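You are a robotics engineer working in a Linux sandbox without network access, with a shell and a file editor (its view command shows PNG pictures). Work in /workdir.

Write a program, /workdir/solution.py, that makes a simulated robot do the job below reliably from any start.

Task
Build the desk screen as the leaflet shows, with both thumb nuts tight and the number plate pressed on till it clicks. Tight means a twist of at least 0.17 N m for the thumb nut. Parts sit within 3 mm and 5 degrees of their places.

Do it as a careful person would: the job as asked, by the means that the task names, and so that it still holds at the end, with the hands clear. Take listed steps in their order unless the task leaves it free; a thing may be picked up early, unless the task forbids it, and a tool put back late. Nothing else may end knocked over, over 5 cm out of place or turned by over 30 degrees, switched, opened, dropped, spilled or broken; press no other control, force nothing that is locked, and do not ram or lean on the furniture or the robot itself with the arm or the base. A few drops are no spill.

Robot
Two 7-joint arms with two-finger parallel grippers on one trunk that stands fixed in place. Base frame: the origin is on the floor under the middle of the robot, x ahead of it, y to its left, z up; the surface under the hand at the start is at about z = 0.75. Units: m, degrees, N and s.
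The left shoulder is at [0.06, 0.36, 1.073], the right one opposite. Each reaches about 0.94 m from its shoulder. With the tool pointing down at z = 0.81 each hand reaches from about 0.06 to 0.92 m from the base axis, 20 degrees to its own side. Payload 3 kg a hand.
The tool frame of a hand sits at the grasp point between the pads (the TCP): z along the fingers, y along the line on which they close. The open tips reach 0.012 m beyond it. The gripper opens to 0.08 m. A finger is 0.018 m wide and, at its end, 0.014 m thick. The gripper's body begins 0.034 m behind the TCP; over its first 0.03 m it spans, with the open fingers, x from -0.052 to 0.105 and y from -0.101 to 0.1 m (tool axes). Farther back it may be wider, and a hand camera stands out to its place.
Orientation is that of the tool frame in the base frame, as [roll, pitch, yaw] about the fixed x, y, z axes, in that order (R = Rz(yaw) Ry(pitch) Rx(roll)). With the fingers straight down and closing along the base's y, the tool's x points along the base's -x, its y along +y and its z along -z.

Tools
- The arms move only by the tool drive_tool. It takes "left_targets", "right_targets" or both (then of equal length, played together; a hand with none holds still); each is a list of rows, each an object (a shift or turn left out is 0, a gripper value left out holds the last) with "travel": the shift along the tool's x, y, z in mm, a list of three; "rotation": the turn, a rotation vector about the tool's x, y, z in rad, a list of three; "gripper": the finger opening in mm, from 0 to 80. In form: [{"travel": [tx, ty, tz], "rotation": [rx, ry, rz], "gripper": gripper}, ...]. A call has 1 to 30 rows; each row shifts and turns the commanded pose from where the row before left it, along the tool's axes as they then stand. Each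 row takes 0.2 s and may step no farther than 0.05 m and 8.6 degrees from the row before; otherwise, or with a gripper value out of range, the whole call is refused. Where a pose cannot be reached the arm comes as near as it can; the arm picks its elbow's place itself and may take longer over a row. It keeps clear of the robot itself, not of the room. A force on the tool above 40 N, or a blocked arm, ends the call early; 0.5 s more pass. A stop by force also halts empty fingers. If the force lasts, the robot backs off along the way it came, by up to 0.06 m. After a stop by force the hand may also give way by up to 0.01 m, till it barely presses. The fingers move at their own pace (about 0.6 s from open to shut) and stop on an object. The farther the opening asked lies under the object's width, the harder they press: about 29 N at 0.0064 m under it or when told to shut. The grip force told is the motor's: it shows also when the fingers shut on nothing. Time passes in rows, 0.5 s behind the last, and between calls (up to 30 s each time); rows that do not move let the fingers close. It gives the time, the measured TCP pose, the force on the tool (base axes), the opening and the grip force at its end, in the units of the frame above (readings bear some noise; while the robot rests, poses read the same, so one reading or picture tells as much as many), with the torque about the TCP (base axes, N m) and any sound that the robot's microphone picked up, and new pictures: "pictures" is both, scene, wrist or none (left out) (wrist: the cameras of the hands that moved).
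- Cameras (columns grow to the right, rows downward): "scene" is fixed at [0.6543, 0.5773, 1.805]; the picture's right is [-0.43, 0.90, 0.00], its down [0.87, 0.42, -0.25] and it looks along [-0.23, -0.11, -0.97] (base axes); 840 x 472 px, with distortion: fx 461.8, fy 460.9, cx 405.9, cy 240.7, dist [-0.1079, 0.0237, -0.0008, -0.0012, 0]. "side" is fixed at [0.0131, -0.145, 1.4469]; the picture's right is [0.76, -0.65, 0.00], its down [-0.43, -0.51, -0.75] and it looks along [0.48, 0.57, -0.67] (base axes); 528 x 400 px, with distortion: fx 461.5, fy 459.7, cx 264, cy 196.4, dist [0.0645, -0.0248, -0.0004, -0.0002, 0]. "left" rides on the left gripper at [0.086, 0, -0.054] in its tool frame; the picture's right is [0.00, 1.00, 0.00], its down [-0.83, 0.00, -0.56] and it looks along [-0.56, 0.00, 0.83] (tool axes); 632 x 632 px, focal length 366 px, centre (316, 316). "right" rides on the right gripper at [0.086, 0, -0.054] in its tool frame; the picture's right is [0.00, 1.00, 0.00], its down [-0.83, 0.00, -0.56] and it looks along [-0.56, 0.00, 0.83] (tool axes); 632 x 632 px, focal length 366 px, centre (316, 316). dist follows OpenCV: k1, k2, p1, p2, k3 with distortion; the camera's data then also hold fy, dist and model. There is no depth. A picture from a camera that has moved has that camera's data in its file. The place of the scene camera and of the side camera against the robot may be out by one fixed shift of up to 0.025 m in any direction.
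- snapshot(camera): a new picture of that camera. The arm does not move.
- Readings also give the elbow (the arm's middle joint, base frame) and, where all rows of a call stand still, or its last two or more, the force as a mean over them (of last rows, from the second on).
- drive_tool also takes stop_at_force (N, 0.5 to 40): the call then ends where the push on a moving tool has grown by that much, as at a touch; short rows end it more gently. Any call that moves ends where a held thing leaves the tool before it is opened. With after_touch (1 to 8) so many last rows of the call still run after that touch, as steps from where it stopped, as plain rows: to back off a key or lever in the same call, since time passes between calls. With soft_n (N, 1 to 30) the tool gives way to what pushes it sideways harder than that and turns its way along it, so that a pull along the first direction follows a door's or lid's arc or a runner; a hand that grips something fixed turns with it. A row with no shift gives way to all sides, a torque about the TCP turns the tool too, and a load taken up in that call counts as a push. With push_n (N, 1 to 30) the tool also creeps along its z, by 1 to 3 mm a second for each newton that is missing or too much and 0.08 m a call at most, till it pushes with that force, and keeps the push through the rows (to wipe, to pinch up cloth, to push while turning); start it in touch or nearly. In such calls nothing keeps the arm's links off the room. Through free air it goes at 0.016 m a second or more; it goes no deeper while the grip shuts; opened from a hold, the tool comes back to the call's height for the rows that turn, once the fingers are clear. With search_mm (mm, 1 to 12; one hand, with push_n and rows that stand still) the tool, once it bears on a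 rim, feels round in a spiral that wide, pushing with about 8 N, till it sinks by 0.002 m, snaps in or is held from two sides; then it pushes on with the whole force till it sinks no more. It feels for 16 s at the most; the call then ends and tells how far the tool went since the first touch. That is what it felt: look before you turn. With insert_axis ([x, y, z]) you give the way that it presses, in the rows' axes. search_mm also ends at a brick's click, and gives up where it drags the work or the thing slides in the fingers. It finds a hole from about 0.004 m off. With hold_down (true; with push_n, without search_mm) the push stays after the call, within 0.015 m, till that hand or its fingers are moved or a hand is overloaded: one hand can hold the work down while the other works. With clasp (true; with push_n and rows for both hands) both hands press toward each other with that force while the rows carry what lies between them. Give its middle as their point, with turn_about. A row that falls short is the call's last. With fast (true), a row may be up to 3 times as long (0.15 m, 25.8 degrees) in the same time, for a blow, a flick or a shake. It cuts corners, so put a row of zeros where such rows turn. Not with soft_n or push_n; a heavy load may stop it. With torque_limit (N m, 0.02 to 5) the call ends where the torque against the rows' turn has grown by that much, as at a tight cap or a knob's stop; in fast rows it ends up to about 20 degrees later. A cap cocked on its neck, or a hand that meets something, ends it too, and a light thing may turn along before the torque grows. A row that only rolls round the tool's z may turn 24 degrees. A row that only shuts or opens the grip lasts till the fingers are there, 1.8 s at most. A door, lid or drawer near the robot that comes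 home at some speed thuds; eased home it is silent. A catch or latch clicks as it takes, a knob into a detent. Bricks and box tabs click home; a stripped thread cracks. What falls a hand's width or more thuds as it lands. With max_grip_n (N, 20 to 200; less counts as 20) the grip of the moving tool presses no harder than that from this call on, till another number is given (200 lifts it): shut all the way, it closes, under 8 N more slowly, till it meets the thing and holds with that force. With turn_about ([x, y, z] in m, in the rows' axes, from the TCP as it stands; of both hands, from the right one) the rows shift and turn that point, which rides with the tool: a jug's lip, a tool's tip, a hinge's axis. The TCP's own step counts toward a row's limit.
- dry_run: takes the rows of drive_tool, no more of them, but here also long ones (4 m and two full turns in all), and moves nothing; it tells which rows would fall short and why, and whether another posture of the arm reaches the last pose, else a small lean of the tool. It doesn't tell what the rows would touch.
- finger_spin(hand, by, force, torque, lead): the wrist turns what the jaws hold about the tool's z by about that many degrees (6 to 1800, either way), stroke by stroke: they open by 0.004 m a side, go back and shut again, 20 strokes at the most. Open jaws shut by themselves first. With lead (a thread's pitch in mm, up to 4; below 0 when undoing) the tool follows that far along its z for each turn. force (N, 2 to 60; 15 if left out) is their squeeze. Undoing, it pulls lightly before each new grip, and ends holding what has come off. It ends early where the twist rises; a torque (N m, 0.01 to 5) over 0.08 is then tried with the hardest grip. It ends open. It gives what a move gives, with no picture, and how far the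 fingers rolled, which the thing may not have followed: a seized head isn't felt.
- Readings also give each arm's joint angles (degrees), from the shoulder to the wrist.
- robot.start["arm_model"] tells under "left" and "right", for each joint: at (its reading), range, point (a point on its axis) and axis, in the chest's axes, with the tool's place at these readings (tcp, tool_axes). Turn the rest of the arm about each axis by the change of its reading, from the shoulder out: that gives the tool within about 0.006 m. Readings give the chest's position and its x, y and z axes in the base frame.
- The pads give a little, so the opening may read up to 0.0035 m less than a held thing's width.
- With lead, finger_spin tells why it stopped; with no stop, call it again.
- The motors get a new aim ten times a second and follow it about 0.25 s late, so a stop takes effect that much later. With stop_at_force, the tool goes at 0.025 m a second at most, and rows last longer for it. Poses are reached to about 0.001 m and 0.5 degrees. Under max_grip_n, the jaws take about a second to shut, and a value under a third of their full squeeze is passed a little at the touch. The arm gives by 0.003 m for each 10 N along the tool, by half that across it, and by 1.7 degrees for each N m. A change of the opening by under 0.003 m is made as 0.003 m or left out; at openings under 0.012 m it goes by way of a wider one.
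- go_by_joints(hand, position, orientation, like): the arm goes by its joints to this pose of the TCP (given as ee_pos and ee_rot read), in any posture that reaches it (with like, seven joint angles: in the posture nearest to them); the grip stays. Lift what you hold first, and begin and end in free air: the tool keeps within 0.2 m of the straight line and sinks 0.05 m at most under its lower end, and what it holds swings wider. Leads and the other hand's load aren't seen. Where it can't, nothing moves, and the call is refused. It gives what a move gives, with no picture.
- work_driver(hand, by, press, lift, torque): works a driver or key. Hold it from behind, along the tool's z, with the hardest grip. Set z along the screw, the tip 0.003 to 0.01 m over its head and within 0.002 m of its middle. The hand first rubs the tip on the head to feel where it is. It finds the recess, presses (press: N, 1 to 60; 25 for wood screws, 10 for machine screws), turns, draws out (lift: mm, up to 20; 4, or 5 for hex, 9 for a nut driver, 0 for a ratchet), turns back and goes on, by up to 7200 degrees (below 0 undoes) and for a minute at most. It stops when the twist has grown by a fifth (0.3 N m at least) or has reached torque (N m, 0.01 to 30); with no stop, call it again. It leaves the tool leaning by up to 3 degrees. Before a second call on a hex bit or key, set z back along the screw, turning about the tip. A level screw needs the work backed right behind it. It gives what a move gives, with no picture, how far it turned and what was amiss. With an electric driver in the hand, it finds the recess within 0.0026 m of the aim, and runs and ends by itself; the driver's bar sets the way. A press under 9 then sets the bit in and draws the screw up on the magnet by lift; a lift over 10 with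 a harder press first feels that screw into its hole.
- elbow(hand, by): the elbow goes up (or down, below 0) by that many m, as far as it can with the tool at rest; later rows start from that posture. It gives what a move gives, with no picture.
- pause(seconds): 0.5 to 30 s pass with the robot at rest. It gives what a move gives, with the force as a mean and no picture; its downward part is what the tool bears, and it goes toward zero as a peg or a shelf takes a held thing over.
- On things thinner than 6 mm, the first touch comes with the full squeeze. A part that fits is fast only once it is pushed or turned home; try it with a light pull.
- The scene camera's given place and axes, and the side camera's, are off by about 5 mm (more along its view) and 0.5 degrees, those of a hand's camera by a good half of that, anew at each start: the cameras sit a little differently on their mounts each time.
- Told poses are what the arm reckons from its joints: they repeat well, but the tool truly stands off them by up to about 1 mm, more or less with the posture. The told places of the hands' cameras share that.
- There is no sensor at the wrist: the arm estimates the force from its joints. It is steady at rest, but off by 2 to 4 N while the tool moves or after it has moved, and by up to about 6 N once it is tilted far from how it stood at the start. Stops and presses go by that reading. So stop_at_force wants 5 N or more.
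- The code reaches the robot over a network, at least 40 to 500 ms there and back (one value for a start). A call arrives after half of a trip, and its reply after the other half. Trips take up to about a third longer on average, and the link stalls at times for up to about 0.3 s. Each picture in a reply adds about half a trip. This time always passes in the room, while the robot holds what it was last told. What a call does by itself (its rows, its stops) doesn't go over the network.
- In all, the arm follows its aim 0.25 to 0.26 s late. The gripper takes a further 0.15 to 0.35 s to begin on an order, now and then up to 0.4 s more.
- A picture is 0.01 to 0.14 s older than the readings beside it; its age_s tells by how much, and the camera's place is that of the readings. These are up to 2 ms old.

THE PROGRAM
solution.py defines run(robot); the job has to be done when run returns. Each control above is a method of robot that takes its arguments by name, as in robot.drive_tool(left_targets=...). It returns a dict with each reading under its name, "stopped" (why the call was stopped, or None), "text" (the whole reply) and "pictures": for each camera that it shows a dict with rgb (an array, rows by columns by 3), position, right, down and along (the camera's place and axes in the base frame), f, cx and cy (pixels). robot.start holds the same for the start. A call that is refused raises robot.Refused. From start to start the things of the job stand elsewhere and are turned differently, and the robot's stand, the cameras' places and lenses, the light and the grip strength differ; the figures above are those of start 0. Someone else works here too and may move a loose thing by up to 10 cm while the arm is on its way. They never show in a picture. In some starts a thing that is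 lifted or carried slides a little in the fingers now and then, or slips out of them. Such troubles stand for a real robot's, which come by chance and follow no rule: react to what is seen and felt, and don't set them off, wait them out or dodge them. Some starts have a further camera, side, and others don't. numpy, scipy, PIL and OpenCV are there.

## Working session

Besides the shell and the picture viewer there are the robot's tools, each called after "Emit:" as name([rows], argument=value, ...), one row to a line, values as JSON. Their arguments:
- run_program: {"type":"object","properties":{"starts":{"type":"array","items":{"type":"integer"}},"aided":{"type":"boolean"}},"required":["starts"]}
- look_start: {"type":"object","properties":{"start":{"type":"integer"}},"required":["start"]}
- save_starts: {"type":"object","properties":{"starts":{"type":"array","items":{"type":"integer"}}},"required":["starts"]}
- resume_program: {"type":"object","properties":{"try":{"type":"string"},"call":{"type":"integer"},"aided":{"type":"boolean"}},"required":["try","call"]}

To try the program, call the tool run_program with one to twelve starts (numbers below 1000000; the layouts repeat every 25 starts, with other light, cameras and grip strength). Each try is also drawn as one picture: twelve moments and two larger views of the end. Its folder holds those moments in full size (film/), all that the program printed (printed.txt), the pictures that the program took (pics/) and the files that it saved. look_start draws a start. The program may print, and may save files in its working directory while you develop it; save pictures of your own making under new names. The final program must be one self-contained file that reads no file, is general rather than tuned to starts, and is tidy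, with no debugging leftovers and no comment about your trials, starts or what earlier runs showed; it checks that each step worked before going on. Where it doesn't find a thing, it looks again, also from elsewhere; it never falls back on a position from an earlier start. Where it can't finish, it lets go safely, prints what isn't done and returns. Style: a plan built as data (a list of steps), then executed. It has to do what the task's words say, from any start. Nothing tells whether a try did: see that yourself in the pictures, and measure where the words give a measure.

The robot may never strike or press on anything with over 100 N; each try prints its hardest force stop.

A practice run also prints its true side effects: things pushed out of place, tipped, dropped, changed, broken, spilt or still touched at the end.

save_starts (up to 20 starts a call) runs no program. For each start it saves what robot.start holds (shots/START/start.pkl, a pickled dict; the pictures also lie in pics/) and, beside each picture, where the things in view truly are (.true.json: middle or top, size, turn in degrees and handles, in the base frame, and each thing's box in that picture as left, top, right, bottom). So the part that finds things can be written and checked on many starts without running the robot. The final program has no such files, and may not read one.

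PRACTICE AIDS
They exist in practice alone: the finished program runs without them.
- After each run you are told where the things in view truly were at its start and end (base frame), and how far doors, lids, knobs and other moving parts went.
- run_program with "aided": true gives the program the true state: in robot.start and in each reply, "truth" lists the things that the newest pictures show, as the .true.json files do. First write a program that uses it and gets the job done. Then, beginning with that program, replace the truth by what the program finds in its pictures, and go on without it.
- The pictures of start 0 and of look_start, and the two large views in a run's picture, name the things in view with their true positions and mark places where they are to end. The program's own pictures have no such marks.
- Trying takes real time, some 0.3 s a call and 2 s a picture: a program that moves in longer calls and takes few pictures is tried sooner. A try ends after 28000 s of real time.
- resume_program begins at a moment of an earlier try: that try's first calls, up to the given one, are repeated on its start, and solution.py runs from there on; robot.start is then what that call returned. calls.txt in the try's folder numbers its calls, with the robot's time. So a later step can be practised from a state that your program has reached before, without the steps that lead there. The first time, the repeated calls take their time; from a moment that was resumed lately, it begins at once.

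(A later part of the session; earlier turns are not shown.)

```bash
cd /workdir && cat src/a_geom* src/b_shape* src/c_kit*
```

```text
"""Builds the desk screen: posts, pin board, joining rail, pane, top rail, thumb nuts and number plate.

Lengths are in mm and angles in degrees, in the robot's base frame. Parts are found by fitting the edges
of their models to the hand cameras' pictures; every pick and every fit is checked before the next step.
"""
import copy
import itertools
from contextlib import suppress
from dataclasses import dataclass
from functools import cached_property, lru_cache, partial

import cv2
import numpy as np
from scipy.ndimage import gaussian_filter1d
from scipy.spatial import ConvexHull
from scipy.spatial.transform import Rotation

HANDS = ('left', 'right')
EX, EY, EZ = np.eye(3)


# ---------------------------------------------------------------- poses

def vec(*values):
    return np.array(values, float)


def unit(v):
    return v / np.maximum(np.linalg.norm(v, axis=-1, keepdims=True), 1e-9)


def wrap(angle, period=360.0):
    return (angle + period / 2) % period - period / 2


def turn(axis, degrees):
    return Rotation.from_rotvec(np.radians(degrees) * np.asarray(axis, float)).as_matrix()


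def rotvec(R):
    """The rotation vector of a matrix, in degrees."""
    return np.degrees(Rotation.from_matrix(R).as_rotvec())


class Pose:
    """A rigid transform."""

    def __init__(self, p=(0, 0, 0), R=None):
        self.p = np.array(p, float)
        self.R = np.eye(3) if R is None else np.array(R, float)

    def __matmul__(self, other):
        return Pose(self.R @ other.p + self.p, self.R @ other.R)

    def __call__(self, points):
        return np.asarray(points, float) @ self.R.T + self.p

    @property
    def inv(self):
        return Pose(-self.R.T @ self.p, self.R.T)

    @property
    def yaw(self):
        return np.degrees(np.arctan2(self.R[1, 0], self.R[0, 0]))

    @property
    def tilt(self):
        return np.degrees(np.arccos(np.clip(self.R[2, 2], -1, 1)))

    def shifted(self, by):
        return Pose(self.p + by, self.R)

    def raised(self, by):
        return self.shifted(by * EZ)

    def nudged(self, step):
        """Shifted by step[:3] and turned by step[3:] about its own origin, along the outer axes."""
        return Pose(self.p + step[:3], turn(step[3:], 1) @ self.R)

    def minus(self, other):
        """The step that nudges other onto this pose."""
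        return np.r_[self.p - other.p, rotvec(self.R @ other.R.T)]

    def stepped(self, step, pivot=(0, 0, 0)):
        """Shifted by step[:3] and turned by step[3:] about a point of its own, along its own axes."""
        return self @ Pose(pivot) @ Pose(step[:3], turn(step[3:], 1)) @ Pose(pivot).inv

    def step_from(self, other, pivot=(0, 0, 0)):
        """The step of other that leads to this pose."""
        change = (other @ Pose(pivot)).inv @ self @ Pose(pivot)
        return np.r_[change.p, rotvec(change.R)]


def flat(x, y, z, yaw=0.0):
    return Pose((x, y, z), turn(EZ, yaw))


# ---------------------------------------------------------------- shapes

class Shape:
    """Boxes and upright cylinders, with points sampled along the edges that they show."""

    def __init__(self, boxes=(), cylinders=(), lines=(), rings=(), spacing=4.0, drawn=None):
        self.boxes = np.array(boxes, float).reshape(-1, 3, 2)
        self.cylinders = list(cylinders)
        self.points, self.tangents = np.zeros((0, 3)), np.zeros((0, 3))
        self.spacing = spacing
        for box in self.boxes[:drawn]:
            self._add_box(box)
        for a, b in lines:
            self._add(*self._sample(vec(*a), vec(*b)))
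        for x, y, z, r in [*rings, *((x, y, top, r) for x, y, r, _, top in self.cylinders)]:
            a = np.linspace(0, 2 * np.pi, 20, endpoint=False)
            radial = np.c_[np.cos(a), np.sin(a), 0 * a]
            self._add(vec(x, y, z) + r * radial, np.cross(EZ, radial))

    def _add(self, points, tangents):
        self.points, self.tangents = np.r_[self.points, points], np.r_[self.tangents, tangents]

    def _sample(self, a, b):
        length = np.linalg.norm(b - a)
        n = int(np.clip(round(length / self.spacing), 2, 36))
        return a + (np.arange(n)[:, None] + 1) / (n + 1) * (b - a), np.tile((b - a) / length, (n, 1))

    def _add_box(self, box):
        """Adds those parts of a box's edges that are creases of the whole body."""
        for axis, ends in itertools.product(range(3), itertools.product((0, 1), repeat=2)):
            i, j = (axis + 1) % 3, (axis + 2) % 3
            a, b = box[:, 0].copy(), box[:, 1].copy()
            a[i] = b[i] = box[i, ends[0]]
            a[j] = b[j] = box[j, ends[1]]
            points, tangents = self._sample(a, b)
            around = [0.05 * (s * np.eye(3)[i] + t * np.eye(3)[j]) for s in (-1, 1) for t in (-1, 1)]
            crease = sum(self.contains(points + d).astype(int) for d in around) % 2 == 1
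            self._add(points[crease], tangents[crease])

    def contains(self, points):
        p = points[:, None, :]
        return ((p > self.boxes[None, :, :, 0]) & (p < self.boxes[None, :, :, 1])).all(2).any(1)

    def distance(self, points):
        """How near the nearest of the points comes to the body."""
        solids = [*self.boxes, *(np.array(block(2 * r, 2 * r, low, top, x, y)) for x, y, r, low, top in self.cylinders)]
        return min(np.linalg.norm(points - np.clip(points, b[:, 0], b[:, 1]), axis=1).min() for b in solids)

    @cached_property
    def ball(self):
        """The middle and radius of a ball round the body."""
        middle = (self.points.min(0) + self.points.max(0)) / 2
        return middle, np.linalg.norm(self.points - middle, axis=1).max()

    def edges(self, eye):
        """Edge points and their directions, with the outlines that the cylinders show from eye."""
        points, tangents = [self.points], [self.tangents]
        for x, y, r, low, top in self.cylinders:
            side = r * unit(np.cross(EZ, vec(x, y, 0) - eye * (1, 1, 0)))
            for s in (-1, 1):
                p, t = self._sample(vec(x, y, low) + s * side, vec(x, y, top) + s * side)
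                points.append(p)
                tangents.append(t)
        return np.concatenate(points), np.concatenate(tangents)

    def hides(self, eye, points, grow=-0.1):
        """Which points lie behind the body as seen from eye (all in the body's frame)."""
        d = points - eye
        d = np.where(np.abs(d) < 1e-6, 1e-6, d)
        hidden = np.zeros(len(points), bool)
        for box in self.boxes:
            t0, t1 = (box[:, 0] - grow - eye) / d, (box[:, 1] + grow - eye) / d
            enter, leave = np.minimum(t0, t1).max(1), np.maximum(t0, t1).min(1)
            hidden |= (enter < leave) & (enter < 1) & (leave > 0)
        for x, y, r, low, top in self.cylinders:
            o, a = eye[:2] - (x, y), (d[:, :2] ** 2).sum(1)
            mid = -(d[:, :2] @ o) / a
            half = np.sqrt(np.maximum(mid ** 2 - (o @ o - (r + grow) ** 2) / a, 0))
            t0, t1 = (low - grow - eye[2]) / d[:, 2], (top + grow - eye[2]) / d[:, 2]
            enter, leave = np.maximum(mid - half, np.minimum(t0, t1)), np.minimum(mid + half, np.maximum(t0, t1))
            hidden |= (enter < leave) & (enter < 1) & (leave > 0)
        return hidden


class Group:
    """Shapes that are seen as one, each with its pose."""

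    def __init__(self, members):
        self.members = members

    def edges(self, eye):
        found = [(pose, *shape.edges(pose.inv(eye))) for shape, pose in self.members]
        return np.concatenate([pose(p) for pose, p, _ in found]), np.concatenate([t @ pose.R.T for pose, _, t in found])

    def hides(self, eye, points, grow):
        return np.any([shape.hides(pose.inv(eye), pose.inv(points), grow) for shape, pose in self.members], axis=0)


def block(length, width, low, top, x=0.0, y=0.0):
    return (x - length / 2, x + length / 2), (y - width / 2, y + width / 2), (low, top)


def gap(a, pose_a, b, pose_b, far=60.0):
    """The distance between two shapes, or far if it is more."""
    if np.linalg.norm(pose_a(a.ball[0]) - pose_b(b.ball[0])) > a.ball[1] + b.ball[1] + far:
        return far
    a_in_b = pose_b.inv @ pose_a
    return min(far, b.distance(a_in_b(a.points)), a.distance(a_in_b.inv(b.points)))


# ---------------------------------------------------------------- the kit (origins at the middle of the underside)

TABLE = 750.0
BOARD_TOP = 22.0
SOCKET_X, SOCKET_FLOOR, BEAM_TOP = 150.0, 12.0, 38.0
POST_TOP, STUD_TOP, STUD_X, GROOVE_X = 196.0, 215.0, -4.0, 7.0
SOCKET = flat(-SOCKET_X, 0, SOCKET_FLOOR)
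BOTH = (-1, 1)

FOOT = Shape([block(359, 90, 0, 7.7), block(276.7, 35.9, 1, 37.1),
              *(block(7.35, 35.9, 1, 37.1, x=s * 165.325) for s in BOTH),
              *(block(337.9, 6.3, 1, 37.1, y=s * 14.8) for s in BOTH),
              *(block(23.3, 6.3, 1, 37.1, x=s * SOCKET_X, y=t * 14.8) for s in BOTH for t in BOTH)])
POST = Shape([block(14.4, 21.7, 0, 195.5, x=-3.65), *(block(10.85, 7.35, 0, 195.5, 5.425, s * 7.175) for s in BOTH)],
             [(STUD_X, 0, 2.85, 195.5, 213.8)], spacing=2.5)
PIN_BOARD = Shape([block(291, 5.6, 0, 99.9), block(273.2, 10.8, 7, 93)])
JOINING_RAIL = Shape([*(block(275.9, 2.6, 0, 19.4, y=s * 5.25) for s in BOTH), block(275.9, 8.5, 6, 14),
                      block(291, 6.1, 6, 14)], spacing=2.5)
PANE = Shape([block(291.2, 5.9, 0, 58.8)], spacing=2.5)
TOP_RAIL = Shape([block(334, 22.4, 0, 10)], rings=[(s * x, 0, 10, r) for s in BOTH for x, r in ((154, 3.1), (30, 1.7))])
NUT = Shape(cylinders=[(0, 0, 12.05, 3.9, 14.7)], rings=[(0, 0, 14.7, 2.9), (0, 0, 3.9, 12.05)])
PLATE = Shape([block(109.3, 5.2, 1, 46.4), block(109.3, 12, 0, 7.1)], spacing=2.5)
FITTINGS_BOARD = Shape([block(329.7, 160, 0, 21.5)], spacing=6)
PANEL_STAND = Shape([block(320, 160, 0, 21.5)], spacing=6)
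SCREEN = Shape([block(334, 24, 0, 233)], spacing=12)
PANELS = (PIN_BOARD, JOINING_RAIL, PANE)


@dataclass(eq=False)
class Part:
    """A thing on the table. Its pose is in the base frame, or in the tool frame while an arm holds it."""
    name: str
    shape: Shape
    board: str = None       # the board that it comes on
    home: Pose = None       # its place on that board
    place: Pose = None      # its place on the foot; the same with the foot turned half round will do too
    entry: float = 0.0      # how far over that place it meets what guides it
    grasp: float = 0.0      # height of the TCP over its underside
    width: float = 0.0      # its width between the pads
    lean: float = 0.03      # how far from upright it may stand
    pose: Pose = None
    floor: float = TABLE    # height of its underside while it stands
    origin: Pose = None     # where it was picked up
    holder: object = None
    fitted: bool = False
    strayed: bool = False   # whether it has to be looked for

    @property
    def height(self):
        return self.shape.points[:, 2].max()

    @property
    def places(self):
        """The two places on the foot that it may take."""
        return [flat(0, 0, 0, flip) @ self.place for flip in (0, 180)]

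    def ends(self, height):
        half = self.shape.points[:, 0].max()
        return np.array([(s * half, 0, height) for s in BOTH])


def new_kit():
    fittings, stand = 'fittings board', 'panel stand'
    stud = flat(STUD_X - SOCKET_X, 0, 218)
    parts = [
        Part('foot', FOOT, grasp=26, width=36),
        Part(fittings, FITTINGS_BOARD),
        Part(stand, PANEL_STAND),
        Part('first post', POST, fittings, flat(30, 45, 4, -90), SOCKET, 26, 186, 22, lean=0.3),
        Part('second post', POST, fittings, flat(110, 45, 4), SOCKET, 26, 186, 22, lean=0.3),
        Part('pin board', PIN_BOARD, stand, flat(0, 50, 4), flat(0, 0, 38), 170, 76, 12, lean=0.3),
        Part('joining rail', JOINING_RAIL, stand, flat(0, -55, BOARD_TOP), flat(0, 0, 132.5), 70, 15, 13),
        Part('frosted pane', PANE, stand, flat(0, -5, 8), flat(0, 0, 146.5), 62, 35, 6, lean=0.3),
        Part('top rail', TOP_RAIL, fittings, flat(0, -55, BOARD_TOP), flat(0, 0, 208), 18, 13.5, 22),
        Part('first thumb nut', NUT, fittings, flat(70, -8, BOARD_TOP), stud, 8, 16, 24),
        Part('second thumb nut', NUT, fittings, flat(-20, -8, BOARD_TOP), stud, 8, 16, 24),
        Part('number plate', PLATE, fittings, flat(-85, 45, BOARD_TOP), flat(0, 0, 218), 8, 21, 5, lean=0.3),
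    ]
    return {part.name: part for part in parts}


# ---------------------------------------------------------------- the hand (tool frame)

DOWN = Pose(R=np.diag([-1.0, 1.0, -1.0]))
CAMERA = Pose((86.3, 0, -54.15), turn(EY, -34.23) @ turn(EZ, 90))


@lru_cache(maxsize=None)
def hand_shape(opening):
    """The room that the gripper and its camera take."""
    fingers = [box for s in BOTH for box in (block(18, 14, -6, 12, y=s * (opening / 2 + 7)),
                                             block(21, 22, -34, -6, y=s * (opening / 2 + 16)))]
    return Shape([*fingers, block(48, 202, -64, -34), block(86, 120, -64, -36, x=-9),
                  block(86, 204, -200, -64, x=-9), block(75, 44, -100, -36, x=68)], spacing=12)


FOREARM = Shape([block(120, 120, 0, 400)], spacing=30)


@lru_cache(maxsize=None)
def hand_blind(opening):
    """What of the gripper stands in its own camera's view."""
    fingers = [box for s in BOTH for box in (block(19, 16, -8, 12, y=s * (opening / 2 + 7.5)),
                                             block(24, 28, -50, -8, y=s * (opening / 2 + 16)))]
    return Shape([*fingers, block(80, 200, -64, -37, x=-8)], drawn=0)


def pad_outline(opening):
    """The clear edges of the dark finger pads."""
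    lines = []
    for s in BOTH:
        y = [s * (opening / 2 + depth) for depth in (1, 2, 7, 8, 9.42, 9.26)]
        lines += [((-8.04, y[0], -5.66), (-8.04, y[2], -5.66)), ((8.71, y[1], 9.65), (8.71, y[3], 9.65)),
                  ((8.71, y[4], -5), (8.71, y[5], 10)), ((-8, y[3], -5.66), (8, y[3], -5.66))]
    return Shape(lines=lines, spacing=1.0)
```

```bash
cd /workdir && cat src/d_vision* 
```

```text
# ---------------------------------------------------------------- seeing

class View:
    """A picture with the place that it was taken from."""

    def __init__(self, picture, arm=None, tools=None, opening=0.0):
        self.arm, self.tools, self.opening = arm, tools or {}, opening
        self.focal = vec(picture['f'], picture.get('fy', picture['f']))
        self.centre = vec(picture['cx'], picture['cy']) - 0.5
        image = np.ascontiguousarray(picture['rgb'][..., :3])
        if picture.get('dist') is not None:
            lens = np.array([[self.focal[0], 0, self.centre[0]], [0, self.focal[1], self.centre[1]], [0, 0, 1]])
            image = cv2.undistort(image, lens, np.array(picture['dist'], float))
        self.image = image.astype(np.float32) * np.float32(150 / max(np.percentile(image, 90), 1))
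        axes = np.array([picture['right'], picture['down'], picture['along']], float).T
        self.told = Pose(1000 * np.array(picture['position']), Rotation.from_matrix(axes).as_matrix())
        self.shift, self.error, self.rivals = Pose(), np.zeros(6), []
        rows, columns = np.mgrid[20:image.shape[0] - 20:25, 20:image.shape[1] - 20:25]
        spots = np.c_[columns.ravel(), rows.ravel()]
        self.grain = max(0.5, np.percentile(self.contrast(spots, np.tile((1.0, 0), (len(spots), 1)), 2)[1], 40))

    def camera(self, riding=False):
        """The camera's pose; riding: as it stands to things in the hand."""
        if self.arm is None:
            return self.told
        camera = self.tools[self.arm.hand] @ self.arm.mount
        return camera if riding else self.shift @ camera.stepped(self.error)

    def place_of(self, part):
        return self.tools[part.holder.hand] @ part.pose if part.holder else part.pose

    def pixels(self, local):
        return local[:, :2] / np.maximum(local[:, 2:], 1e-3) * self.focal + self.centre

    def inside(self, local, border=6):
        uv, (height, width) = self.pixels(local), self.image.shape[:2]
        return (local[:, 2] > 20) & (uv > border).all(1) & (uv < (width - border, height - border)).all(1)

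    def contrast(self, pixels, normals, reach):
        """The picture's gradient across each edge point, at offsets of up to reach pixels."""
        offsets = np.arange(-reach - 3, reach + 3.01, 0.5)
        along = normals[:, ::-1] * (-1, 1)
        profile = 0
        for k in (-1.5, 0, 1.5):
            at = (pixels[:, None] + k * along[:, None] + offsets[None, :, None] * normals[:, None]).astype(np.float32)
            profile = profile + cv2.remap(self.image, at, None, cv2.INTER_CUBIC, borderMode=cv2.BORDER_REPLICATE) / 3
        slope = gaussian_filter1d(profile, 1.2, axis=1, order=1)
        return offsets[4:-4], 2 * np.sqrt((slope ** 2).mean(2))[:, 4:-4]

    def clearness(self, contrast):
        """From 0 for the picture's grain to 1 for a plain edge."""
        return np.clip((contrast / self.grain - 2) / 4, 0, 1)

    @cached_property
    def wood(self):
        """From 0 to 1: how much each pixel has the colour of the boards."""
        smooth = cv2.GaussianBlur(self.image, (0, 0), 1.0) + 6
        redness = np.log(smooth[..., 0] / smooth[..., 1])
        lit = smooth[..., 1] > 60
        return np.clip((redness - np.median(redness[lit]) - 0.09) / 0.08, 0, 1)

    def plan(self, image, corner, size, scale, height):
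        """An image of this view drawn as a map of the level plane at that height, and where it is known."""
        rows, columns = np.mgrid[:size[1], :size[0]]
        ground = np.c_[corner[0] + scale * columns.ravel(), corner[1] + scale * rows.ravel(), np.full(rows.size, height)]
        local = self.camera().inv(ground)
        known = self.inside(local)
        if self.arm:
            mount = self.arm.mount
            known[known] = ~hand_blind(round(self.opening)).hides(mount.p, mount(local[known]), grow=1.5)
        at = np.clip(self.pixels(local), -10, 5000).reshape(size[1], size[0], 2).astype(np.float32)
        return cv2.remap(image, at, None, cv2.INTER_LINEAR), known.reshape(size[1], size[0])


class Outline:
    """The edge points of a part that a view should show, and how they move in it with the poses."""

    def __init__(self, view, part, others):
        self.view = view
        self.riding = part.holder is not None and part.holder is view.arm
        camera, pose = view.camera(self.riding), view.place_of(part)
        in_camera = camera.inv @ pose
        points, tangents = part.shape.edges(in_camera.inv.p)
        local = in_camera(points)
        keep = view.inside(local)
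        for other in {part, *others}:
            if keep.any() and other.pose is not None:
                to_other = view.place_of(other).inv @ camera
                keep[keep] = ~other.shape.hides(to_other.p, to_other(local[keep]), -0.1 if other is part else 0.3)
        if view.arm and part.name != 'pads':
            mount = view.arm.mount
            keep[keep] = ~hand_blind(round(view.opening)).hides(mount.p, mount(local[keep]), grow=0.8)
        for hand, tool in view.tools.items():
            if view.arm is None or hand != view.arm.hand:
                to_hand = tool.inv @ camera
                opening = part.width if part.holder else 80
                keep[keep] = ~hand_shape(opening).hides(to_hand.p, to_hand(local[keep]), 1.0)
        run = view.pixels(in_camera(points + 0.1 * tangents)) - view.pixels(local)
        keep &= np.linalg.norm(run, axis=1) > 0.025 * view.focal[0] / np.maximum(local[:, 2], 1)
        self.points, self.local = points[keep], local[keep]
        self.pixels, self.normals = view.pixels(self.local), unit(run[keep])[:, ::-1] * (-1, 1)
        depth, across = self.local[:, 2:], self.normals * view.focal
        slope = np.c_[across / depth, -(across * self.local[:, :2]).sum(1, keepdims=True) / depth ** 2]
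        own = slope @ in_camera.R
        self.by_part = np.c_[own, np.radians(np.cross(self.points - pivot_of(part), own))]
        self.by_camera = -np.c_[slope, np.radians(np.cross(self.local, slope))]

    def __len__(self):
        return len(self.points)

    def unclaimed(self, offsets):
        """For each point and offset: 1, or less where an edge of another part is due."""
        claimed = np.zeros((len(self), len(offsets)))
        for rival in self.view.rivals:
            apart = rival.pixels[None] - self.pixels[:, None]
            across = (apart * self.normals[:, None]).sum(2)
            beside = ((apart ** 2).sum(2) - across ** 2 < 64) & (np.abs(across) < offsets[-1] + 3)
            i, j = np.nonzero(beside & (np.abs(self.normals @ rival.normals.T) > 0.97))
            np.maximum.at(claimed, i, np.exp(-((offsets - across[i, j, None]) / 1.8) ** 4))
        return 1 - 0.85 * claimed

    def match(self, reach):
        """For each point the offset of the nearest edge in the picture, and how clear that edge is."""
        offsets, contrast = self.view.contrast(self.pixels, self.normals, reach)
        mid, before, after = contrast[:, 1:-1], contrast[:, :-2], contrast[:, 2:]
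        free = self.unclaimed(offsets[1:-1])
        liking = free * np.minimum(mid, 12 * self.view.grain) * np.exp(-0.5 * (offsets[1:-1] / (0.6 * reach)) ** 2)
        liking[(mid <= before) | (mid < after)] = 0
        best = np.arange(len(self)), liking.argmax(1)
        a, b, c = before[best], mid[best], after[best]
        offset = offsets[1:-1][best[1]] + np.clip(0.25 * (a - c) / np.minimum(a - 2 * b + c, -1e-6), -0.5, 0.5)
        return offset, self.view.clearness(b) * free[best] * (liking[best] > 0)


def pivot_of(part):
    """The point of a part that it turns about: where it is held, else where it stands."""
    return part.pose.inv.p if part.holder else np.zeros(3)


def outlines(views, part, others):
    return [o for o in (Outline(view, part, others) for view in views) if len(o) >= 4]


def expectation(part, views):
    """The pose that a part's support or the pads give it, and how firmly (mm and degrees, along its own axes)."""
    if part.holder:
        across = 0.4 if any(view.arm is part.holder for view in views) else 1e-3
        return part.pose, vec(4, across, 4, across, 4, across)
    return flat(*part.pose.p[:2], part.floor, part.pose.yaw), vec(5, 5, 0.6, part.lean, min(part.lean, 0.3), 5)


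def slide(views, part, others, span):
    """Tries all steps of the part within span (mm and degrees) and takes the one that lies best on the edges."""
    seen = outlines(views, part, others)
    if not seen:
        return
    slopes = np.concatenate([o.by_part for o in seen])
    sharpness = np.percentile(np.abs(slopes), 90, axis=0)
    counts = np.minimum(np.ceil(np.array(span) * sharpness / 1.2), 14).astype(int)
    steps = np.array(list(itertools.product(*(np.linspace(-s, s, 2 * n + 1) * (n > 0) for s, n in zip(span, counts)))))
    score = -0.02 * len(slopes) * ((steps / np.maximum(span, 1e-6)) ** 2).sum(1)
    for o in seen:
        shifts = steps @ o.by_part.T
        reach = int(min(np.abs(shifts).max() + 2, 60))
        offsets, contrast = o.view.contrast(o.pixels, o.normals, reach)
        fit = gaussian_filter1d(np.tanh(contrast / (10 * o.view.grain)) * o.unclaimed(offsets), 1.0, axis=1)
        index = np.clip(np.rint((shifts - offsets[0]) * 2).astype(int), 0, len(offsets) - 1)
        score += fit[np.arange(len(o)), index] @ rarity(o.by_part, slopes)
    part.pose = part.pose.stepped(steps[score.argmax()], pivot_of(part))


def rarity(slopes, among):
    """Weights that let the few edges across a long part count beside the many along it."""
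    share = unit(among[:, :3]) ** 2
    return unit(slopes[:, :3]) ** 2 @ (1 / np.sqrt(3 * share.mean(0) + 0.05))


def refine(views, parts, others, reaches=(3, 2.5, 2, 1.5), calibrate=None):
    """Least squares of the parts' poses on the edges; with calibrate, of that arm's camera mount too."""
    priors = [(p.pose, np.full(6, 1e-3)) if p.name == 'pads' else expectation(p, views) for p in parts]
    size = 6 * (len(parts) + len(views) + 1)
    for reach in reaches:
        normal, pull = np.zeros((size, size)), np.zeros(size)
        for (i, part), (j, view) in itertools.product(enumerate(parts), enumerate(views, len(parts))):
            o = Outline(view, part, others)
            if len(o) < 4:
                continue
            offset, clear = o.match(reach)
            weight = 2.0 * clear / (1 + (offset / (0.3 * reach)) ** 2)
            slopes = np.zeros((len(o), size))
            slopes[:, 6 * i:6 * i + 6] = o.by_part
            slopes[:, 6 * j:6 * j + 6] = 0 if o.riding else o.by_camera
            slopes[:, -6:] = o.by_camera if calibrate else 0
            normal += slopes.T @ (slopes * weight[:, None])
            pull += slopes.T @ (weight * offset)
        now = [*(p.pose.step_from(mean, pivot_of(p)) for p, (mean, _) in zip(parts, priors)),
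               *(view.error for view in views), calibrate.mount.step_from(CAMERA) if calibrate else np.zeros(6)]
        spread = [*(s for _, s in priors), *[np.repeat((0.15, 0.03), 3)] * len(views), np.repeat((3.0, 0.35), 3)]
        firmness = np.concatenate(spread) ** -2.0
        steps = np.linalg.solve(normal + np.diag(firmness), pull - firmness * np.concatenate(now)).reshape(-1, 6)
        for part, step in zip(parts, steps):
            part.pose = part.pose.stepped(step, pivot_of(part))
        for view, step in zip(views, steps[len(parts):]):
            view.error = view.error + step
        if calibrate:
            calibrate.mount = calibrate.mount.stepped(steps[-1])
    for view in views:
        view.error = view.error * (len(views) > 1)


def support(views, part, others, axes=(0, 1)):
    """The share of the part's edges that the pictures bear out, in the worst of those directions (or of all in view)."""
    found, wanted = np.zeros(3), np.zeros(3)
    for o in outlines(views, part, others):
        offset, clear = o.match(2.5)
        share = unit(o.by_part[:, :3]) ** 2
        found += (np.minimum(2 * clear, 1) * np.exp(-(offset / 1.1) ** 4)) @ share
        wanted += share.sum(0)
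    return (found / (wanted + 1.0))[list(axes) or wanted >= min(8.0, wanted.max())].min()


def locate(views, part, others, span=(4, 4, 0, 0, 0, 1.5), axes=(0, 1)):
    """Fits a part that lies near its believed pose, and tells how well the pictures bear that out."""
    for view in views:
        view.rivals = [o for other in others if other is not part for o in outlines([view], other, others)]
    slide(views, part, others, span)
    refine(views, [part], others)
    for view in views:
        view.rivals = []
    return support(views, part, others, axes)


def peaks(scores, corner, scale, yaws, count, apart):
    """The best separate places in a stack of score maps, one map a yaw: (score, x, y, yaw)."""
    best, which = scores.max(0), scores.argmax(0)
    found = []
    for _ in range(count):
        row, column = np.unravel_index(best.argmax(), best.shape)
        found.append((best[row, column], corner[0] + scale * column, corner[1] + scale * row, yaws[which[row, column]]))
        cv2.circle(best, (int(column), int(row)), int(apart / scale), -1e9, -1)
    return found


def wooden_boards(views, low, high, scale=5.0):
    """Likely places of the two boards between the corners low and high, by their colour."""
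    size = np.ceil((high - low) / scale).astype(int) + 1
    wood, known = np.zeros(size[::-1], np.float32), np.zeros(size[::-1], bool)
    for view in views:
        colour, shown = view.plan(view.wood, low, size, scale, TABLE + BOARD_TOP)
        wood, known = np.maximum(wood, colour * shown), known | shown
    evidence = (wood - 0.25 * known).astype(np.float32)
    half = int(215 / scale)
    y, x = scale * np.mgrid[-half:half + 1, -half:half + 1]
    yaws, scores = np.arange(-90, 90, 3.0), []
    for a in np.radians(yaws):
        beyond = np.maximum(np.abs(x * np.cos(a) + y * np.sin(a)) - 163, np.abs(y * np.cos(a) - x * np.sin(a)) - 81)
        mask = np.where(beyond < 0, 1.0, np.where(beyond < 25, -1.0, 0)) / (beyond < 0).sum()
        scores.append(cv2.filter2D(evidence, -1, mask.astype(np.float32), borderType=cv2.BORDER_CONSTANT))
    return [p[1:] for p in peaks(np.array(scores), low, scale, yaws, 4, 200) if p[0] > 0.04]


def likely_places(view, shape, floor, around, radius, count=4):
    """Likely places of an upright shape within radius of a point, by its edges as seen from above."""
    reach = shape.ball[1]
    scale = 2.0 if reach > 100 else 1.0
    level = (np.abs(shape.tangents[:, 2]) < 0.1) & (shape.points[:, 2] > 3)
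    level &= ~shape.hides(vec(0, 0, 1e5), shape.points + 0.3 * EZ)
    points, tangents = shape.points[level], shape.tangents[level]
    weights = rarity(tangents, tangents)
    half, wide = int(reach / scale) + 2, int(radius / scale)
    corner = around[:2] - scale * (half + wide)
    yaws = [0.0] if shape is NUT else np.arange(-90, 270 if shape is POST else 90, min(6.0, 200 / reach * scale))
    scores = np.zeros((len(yaws), 2 * wide + 1, 2 * wide + 1), np.float32)
    heights = np.rint(points[:, 2] / 4)
    for height in np.unique(heights):
        at = heights == height
        image, known = view.plan(view.image, corner, [2 * (half + wide) + 1] * 2, scale, floor + points[at, 2].mean())
        image = cv2.GaussianBlur(image, (0, 0), 0.7)
        doubled = ((cv2.Sobel(image, -1, 1, 0) + 1j * cv2.Sobel(image, -1, 0, 1)) ** 2).mean(2) / 64
        doubled *= cv2.erode(known.astype(np.uint8), np.ones((5, 5))) / (np.abs(doubled) + (4 * view.grain) ** 2)
        field = cv2.GaussianBlur(np.dstack([doubled.real, doubled.imag]).astype(np.float32), (0, 0), 0.8)
        for k, yaw in enumerate(yaws):
            spot = np.rint(points[at] @ turn(EZ, yaw).T / scale).astype(int) + half
            angle = 2 * (np.arctan2(tangents[at, 1], tangents[at, 0]) + np.radians(yaw))
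            template = np.zeros((2 * half + 1, 2 * half + 1, 2), np.float32)
            np.add.at(template, (spot[:, 1], spot[:, 0]), -np.c_[np.cos(angle), np.sin(angle)] * weights[at, None])
            scores[k] += cv2.matchTemplate(field, template, cv2.TM_CCORR)
    return [flat(x, y, floor, yaw) for _, x, y, yaw in peaks(scores, corner + scale * half, scale, yaws, count, 12)]


def calibrate_by_pads(view):
    """Sets a hand camera's mount from where its picture shows the finger pads."""
    arm = view.arm
    pads = Part('pads', pad_outline(view.opening), pose=Pose(), holder=arm)
    for span in (9, 1.5):
        slide([view], pads, [], (span, span, span, 0, 0, 0))
        arm.mount, pads.pose = pads.pose.inv @ arm.mount, Pose()
    refine([view], [pads], [], calibrate=arm)
    return support([view], pads, [], (1,))
```

```bash
cd /workdir && cat src/e_arm* 
```

```text
# ---------------------------------------------------------------- moving

class Trouble(Exception):
    """Something did not go as planned."""


def heading(tool):
    """The tool's turn about the vertical: 0 where its camera looks ahead."""
    return np.degrees(np.arctan2(-tool.R[0, 1], tool.R[1, 1]))


def pointing(yaw, pitch=0.0):
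    """Fingers down, turned by yaw; pitch turns the camera's view farther downward."""
    return turn(EZ, yaw) @ turn(EY, pitch) @ DOWN.R


class Arm:
    """One arm: its readings, its reach and its moves."""

    CRUISE = TABLE + 265
    MARGIN = 18.0
    GIRTH = 62.0    # radius of the wrist and the forearm

    def __init__(self, cell, hand):
        self.cell, self.hand = cell, hand
        self.side = 1 if hand == 'left' else -1
        self.shoulder = vec(60, 360 * self.side, 1073)
        self.mount, self.calibrated, self.last_view = CAMERA, False, None
        self.held, self.gape = None, 80.0
        self.aim, self.readings_of_aim = self.pose, 0

    @property
    def pose(self):
        reading = self.cell.reading
        return Pose(1000 * np.array(reading[self.hand + '_ee_pos']),
                    Rotation.from_euler('xyz', reading[self.hand + '_ee_rot'], degrees=True).as_matrix())

    @property
    def opening(self):
        return 1000 * self.cell.reading[self.hand + '_grip_width']

    @property
    def force(self):
        return np.array(self.cell.reading[self.hand + '_force'])

    @property
    def other(self):
        return self.cell.arms[HANDS[self.hand == 'left']]

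    @property
    def parking(self):
        """Where the hand waits: high up, on its own side of the work."""
        return Pose((345, self.side * max(500, self.side * self.cell.middle[1] + 300), 1150), pointing(0))

    @property
    def forearm(self):
        wrist = self.aim((0, 0, -207))
        along = unit(1000 * np.array(self.cell.reading[self.hand + '_elbow']) - wrist)
        across = unit(np.cross(EZ, along))
        return FOREARM, Pose(wrist, np.c_[across, np.cross(along, across), along])

    def bodies(self, tool, opening=None):
        """The shapes and poses of the hand and of what it holds."""
        hand = hand_shape(round(self.opening if opening is None else opening)), tool
        return [hand, (self.held.shape, tool @ self.held.pose)] if self.held else [hand]

    def bearing(self, point):
        return np.degrees(np.arctan2(point[1] - self.shoulder[1], point[0] - self.shoulder[0]))

    def swing(self, tool):
        """The tool's turn against the arm, counted within the range of the last joint."""
        middle = -45 * self.side
        return middle + wrap(heading(tool) - self.bearing(tool.p) - middle)

    def wrist(self, tool):
        """The point where the forearm ends."""
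        axis, behind = tool.R[:, 2], tool((0, 0, -207))
        back = self.shoulder - behind
        return behind + 88 * unit(back - axis * (back @ axis))

    def stretch(self, tool):
        return np.linalg.norm(self.shoulder - self.wrist(tool))

    def limb(self, tool):
        """Points along the middle of the wrist and of the forearm with its side plate, with the elbow up."""
        wrist, stretch = self.wrist(tool), self.stretch(tool)
        back = (self.shoulder - wrist) / stretch
        left = unit(np.cross(back, EZ))
        rise = 12 + np.degrees(np.arccos(min(1.0, (stretch ** 2 + 393 ** 2 - 327 ** 2) / (2 * 393 * stretch))))
        forearm = np.linspace(wrist, wrist + 240 * turn(left, rise) @ back, 13)
        return np.r_[np.linspace(tool((0, 0, -207)), wrist, 5), forearm, forearm - 70 * self.side * left]

    def ease(self, tool):
        """Roughly how many mm a pose lies inside the arm's limits."""
        stretch = self.stretch(tool)
        return min(715 - stretch, stretch - 200, 2 * (156 - abs(self.swing(tool) + 45 * self.side)))

    def drawn_in(self, tool, most):
        """The pose, moved toward the shoulder till it stretches the arm by no more than most."""
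        for _ in range(3):
            tool = tool.shifted(max(0.0, self.stretch(tool) - most) * unit((self.shoulder - tool.p) * (1, 1, 0)))
        return tool

    def room(self, tool, opening=None, ignore=()):
        """How near the arm, the hand and what it holds would come to anything else."""
        bodies, limb = self.bodies(tool, opening), self.limb(tool)
        things = [(p.shape, p.pose) for p in self.cell.standing() if p not in ignore]
        gaps = [shape.distance(pose.inv(limb)) - self.GIRTH for shape, pose in things if limb[:, 2].min() < self.CRUISE + 120]
        gaps += [pose(shape.points)[:, 2].min() - TABLE for shape, pose in bodies]
        if self.other not in ignore:
            things += [*self.other.bodies(self.other.aim), self.other.forearm]
        return min(*gaps, *(gap(*body, *thing) for body in bodies for thing in things))

    def overhang(self, tool):
        """How far what the hand holds would stand out into unknown surroundings; they are freer higher up."""
        points = (tool @ self.held.pose)(self.held.shape.points) if self.held else tool.p[None]
        return (self.cell.outside(points) - np.where(points[:, 2] > self.CRUISE + 10, 90, 15)).max()

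    def between(self, a, b, step=45.0, eased=True):
        """Poses from a to b, no more than step apart, turning the way that the wrist can."""
        sweep = self.swing(b) + self.bearing(b.p) - self.swing(a) - self.bearing(a.p)
        lean = rotvec(turn(EZ, -sweep) @ b.R @ a.R.T)
        rows = max(np.linalg.norm(b.p - a.p) / step, (abs(sweep) + np.linalg.norm(lean)) / 8)
        t = np.linspace(0, 1, int(np.ceil(rows * (1.5 if eased else 1) + 1e-6)) + 1)[1:]
        return [Pose(a.p + s * (b.p - a.p), turn(EZ, s * sweep) @ turn(lean, s) @ a.R)
                for s in (t * t * (3 - 2 * t) if eased else t)]

    def reckon_anew(self):
        self.aim, self.readings_of_aim = self.pose, 0

    def call(self, rows, **options):
        """One call of drive_tool; tells why it stopped, if it did."""
        stopped = self.cell.note(self.cell.robot.drive_tool(**{self.hand + '_targets': rows}, **options))['stopped']
        if stopped or 'push_n' in options:
            self.reckon_anew()
        for arm in self.cell.arms.values():
            if arm.held and (arm.opening < max(arm.held.width - 5, 2) or (arm is self and 'left the tool' in (stopped or ''))):
                part = arm.part_with()
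                part.pose, part.strayed = flat(*part.pose.p[:2], part.floor, part.pose.yaw), True
                raise Trouble(f'the {part.name} slipped out of the fingers')
        return stopped

    def part_with(self):
        """Takes note that the held part is no longer in the hand."""
        part, self.held = self.held, None
        part.pose, part.holder = self.pose @ part.pose, None
        return part

    def follow(self, poses, opening=None, picture=False, **options):
        """Drives through the poses; tells why it stopped short, if it did."""
        rows = []
        for pose in poses:
            step = pose.step_from(self.aim)
            rows.append({'travel': step[:3].tolist(), 'rotation': np.radians(step[3:]).tolist()})
            self.aim = pose
        if opening is not None:
            rows[0]['gripper'] = self.gape = float(opening)
        for first in range(0, len(rows), 30):
            wanted = {'pictures': 'wrist'} if picture and first + 30 >= len(rows) else {}
            stopped = self.call(rows[first:first + 30], **options, **wanted)
            if stopped:
                return stopped
        return None

    def glide(self, poses, **options):
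        """Drives through free air and comes to rest; the readings there correct the reckoned aim."""
        stopped = self.follow([*poses, poses[-1], poses[-1]], **options)
        if stopped:
            raise Trouble(f'the {self.hand} arm was stopped: {stopped}')
        miss = self.pose.minus(self.aim)
        self.readings_of_aim += 1
        far = np.linalg.norm(miss[:3]) > 2.5
        self.aim = self.aim.nudged(miss * (1 if far else max(0.3, 1 / (self.readings_of_aim + 0.3))))
        if np.linalg.norm(miss[:3]) > 15:
            raise Trouble(f'the {self.hand} arm cannot reach its aim')

    def route(self, goal):
        """The shortest of some ways over or round the things between here and the goal."""
        start = self.aim
        across = goal.p - start.p
        distance, aside = np.linalg.norm(across[:2]), unit(np.cross(EZ, across))
        low = max(start.p[2], goal.p[2], self.CRUISE if distance > 150 and not self.held else 0)
        ways = itertools.product((0, 15, 35, 60, 90, 130, 170, 210, 250), (0, 60, -60, 120, -120, 180, -180))
        most = max(700.0, self.stretch(start), self.stretch(goal))
        comfort = lambda poses: min(min(self.ease(p), 20 - self.overhang(p)) for p in poses)
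        best = None
        for up, out in sorted(ways, key=lambda way: way[0] + 0.5 * abs(way[1])):
            a, b = (p.raised(low + up - p.p[2]) for p in (start, goal))
            level = [a, *self.between(a, b, 30)]
            shares = [np.linalg.norm(p.p - a.p) / max(distance, 1) for p in level]
            level = [self.drawn_in(p.shifted(out * np.sin(np.pi * s) * aside), most) for p, s in zip(level, shares)]
            legs = [[self.drawn_in(p, most) for p in leg] for leg in (self.between(start, a, 30), self.between(b, goal, 20))]
            if np.linalg.norm(np.diff([p.p for p in level], axis=0), axis=1).max() > 48:
                continue
            slanted = [p for leg, end in zip(legs, (start, goal)) for p in leg if np.linalg.norm((p.p - end.p)[:2]) > 3]
            if any(self.room(p) < self.MARGIN for p in level) or any(self.room(p) < 8 for p in slanted):
                continue
            if best is None or comfort(level) > best[0]:
                best = comfort(level), [*legs[0], *level[1:], *legs[1]]
            if best[0] >= min(15, comfort((start, goal))) - 1:
                break
        if best is None:
            raise Trouble(f'the {self.hand} arm finds no clear way')
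        return best[1]

    def travel(self, goal, **options):
        if np.linalg.norm((goal.p - self.aim.p)[:2]) > 30:
            self.cell.make_way(self)
        self.glide(self.route(goal), **options)

    def park(self):
        """Goes to where it waits; from a tight spot it first draws back without turning."""
        try:
            way = self.route(self.parking)
        except Trouble:
            self.glide(self.route(self.aim.shifted(150 * unit((self.parking.p - self.aim.p) * (1, 1, 0)))))
            way = self.route(self.parking)
        self.glide(way)

    def look(self, goal=None, opening=None):
        """Takes a picture with the hand's camera, from goal or from where it is."""
        if goal is None:
            self.follow([self.aim], picture=True)
        else:
            self.travel(goal, opening=opening, picture=True)
        return self.view()

    def view(self):
        cell = self.cell
        picture = cell.reading.get('pictures', {}).get(self.hand) or cell.robot.snapshot(camera=self.hand)['pictures'][self.hand]
        self.last_view = View(picture, self, {hand: arm.pose for hand, arm in cell.arms.items()}, self.opening)
        return self.last_view

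    def settle(self, goal, points, tolerance, tries=7):
        """Approaches goal from above until those points of the tool frame are, seen from above, where they should be."""
        for attempt in range(tries):
            miss = np.linalg.norm((self.pose(points) - goal(points))[:, :2], axis=1).max()
            if miss < tolerance * (1 + 0.15 * attempt) and abs(self.pose.p[2] - goal.p[2]) < 1:
                return
            detour = goal.nudged(vec(1.5, 1.5, 6, 0.3, 0.3, 0.5) * ((-1) ** attempt, 1, 1, 1, 1, (-1) ** (attempt // 2)))
            self.glide([*self.between(self.aim, detour, 10), detour, goal.raised(3), goal.raised(1), goal])

    def feel(self, goal, force=7.0, **options):
        """Goes straight to goal, slowly over the last mm; tells whether it met something on the way."""
        length = np.linalg.norm(goal.p - self.aim.p)
        near = goal.shifted(unit(self.aim.p - goal.p) * min(10, length))
        poses = [*self.between(self.aim, near, 12, eased=False), *self.between(near, goal, 1.5, eased=False)]
        return bool(self.follow(poses, stop_at_force=force, **options))

    def grip(self, opening):
        self.gape = opening or self.gape
        self.call([{'gripper': float(opening)}])

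    def twist(self, degrees, step=15.0, **options):
        """Rolls the tool clockwise, as seen from above; tells why it stopped, if it did."""
        stopped = self.call([{'rotation': [0, 0, np.radians(step * np.sign(degrees))]}] * round(abs(degrees) / step), **options)
        self.reckon_anew()
        return stopped

    def rise(self):
        """Goes straight up, gently, until the hand and what it holds are clear of everything."""
        for up in range(0, 260, 10):
            if self.room(self.aim.raised(up)) > self.MARGIN or self.ease(self.aim.raised(up + 10)) < -10:
                break
        if up:
            self.feel(self.aim.raised(up), 15)
```

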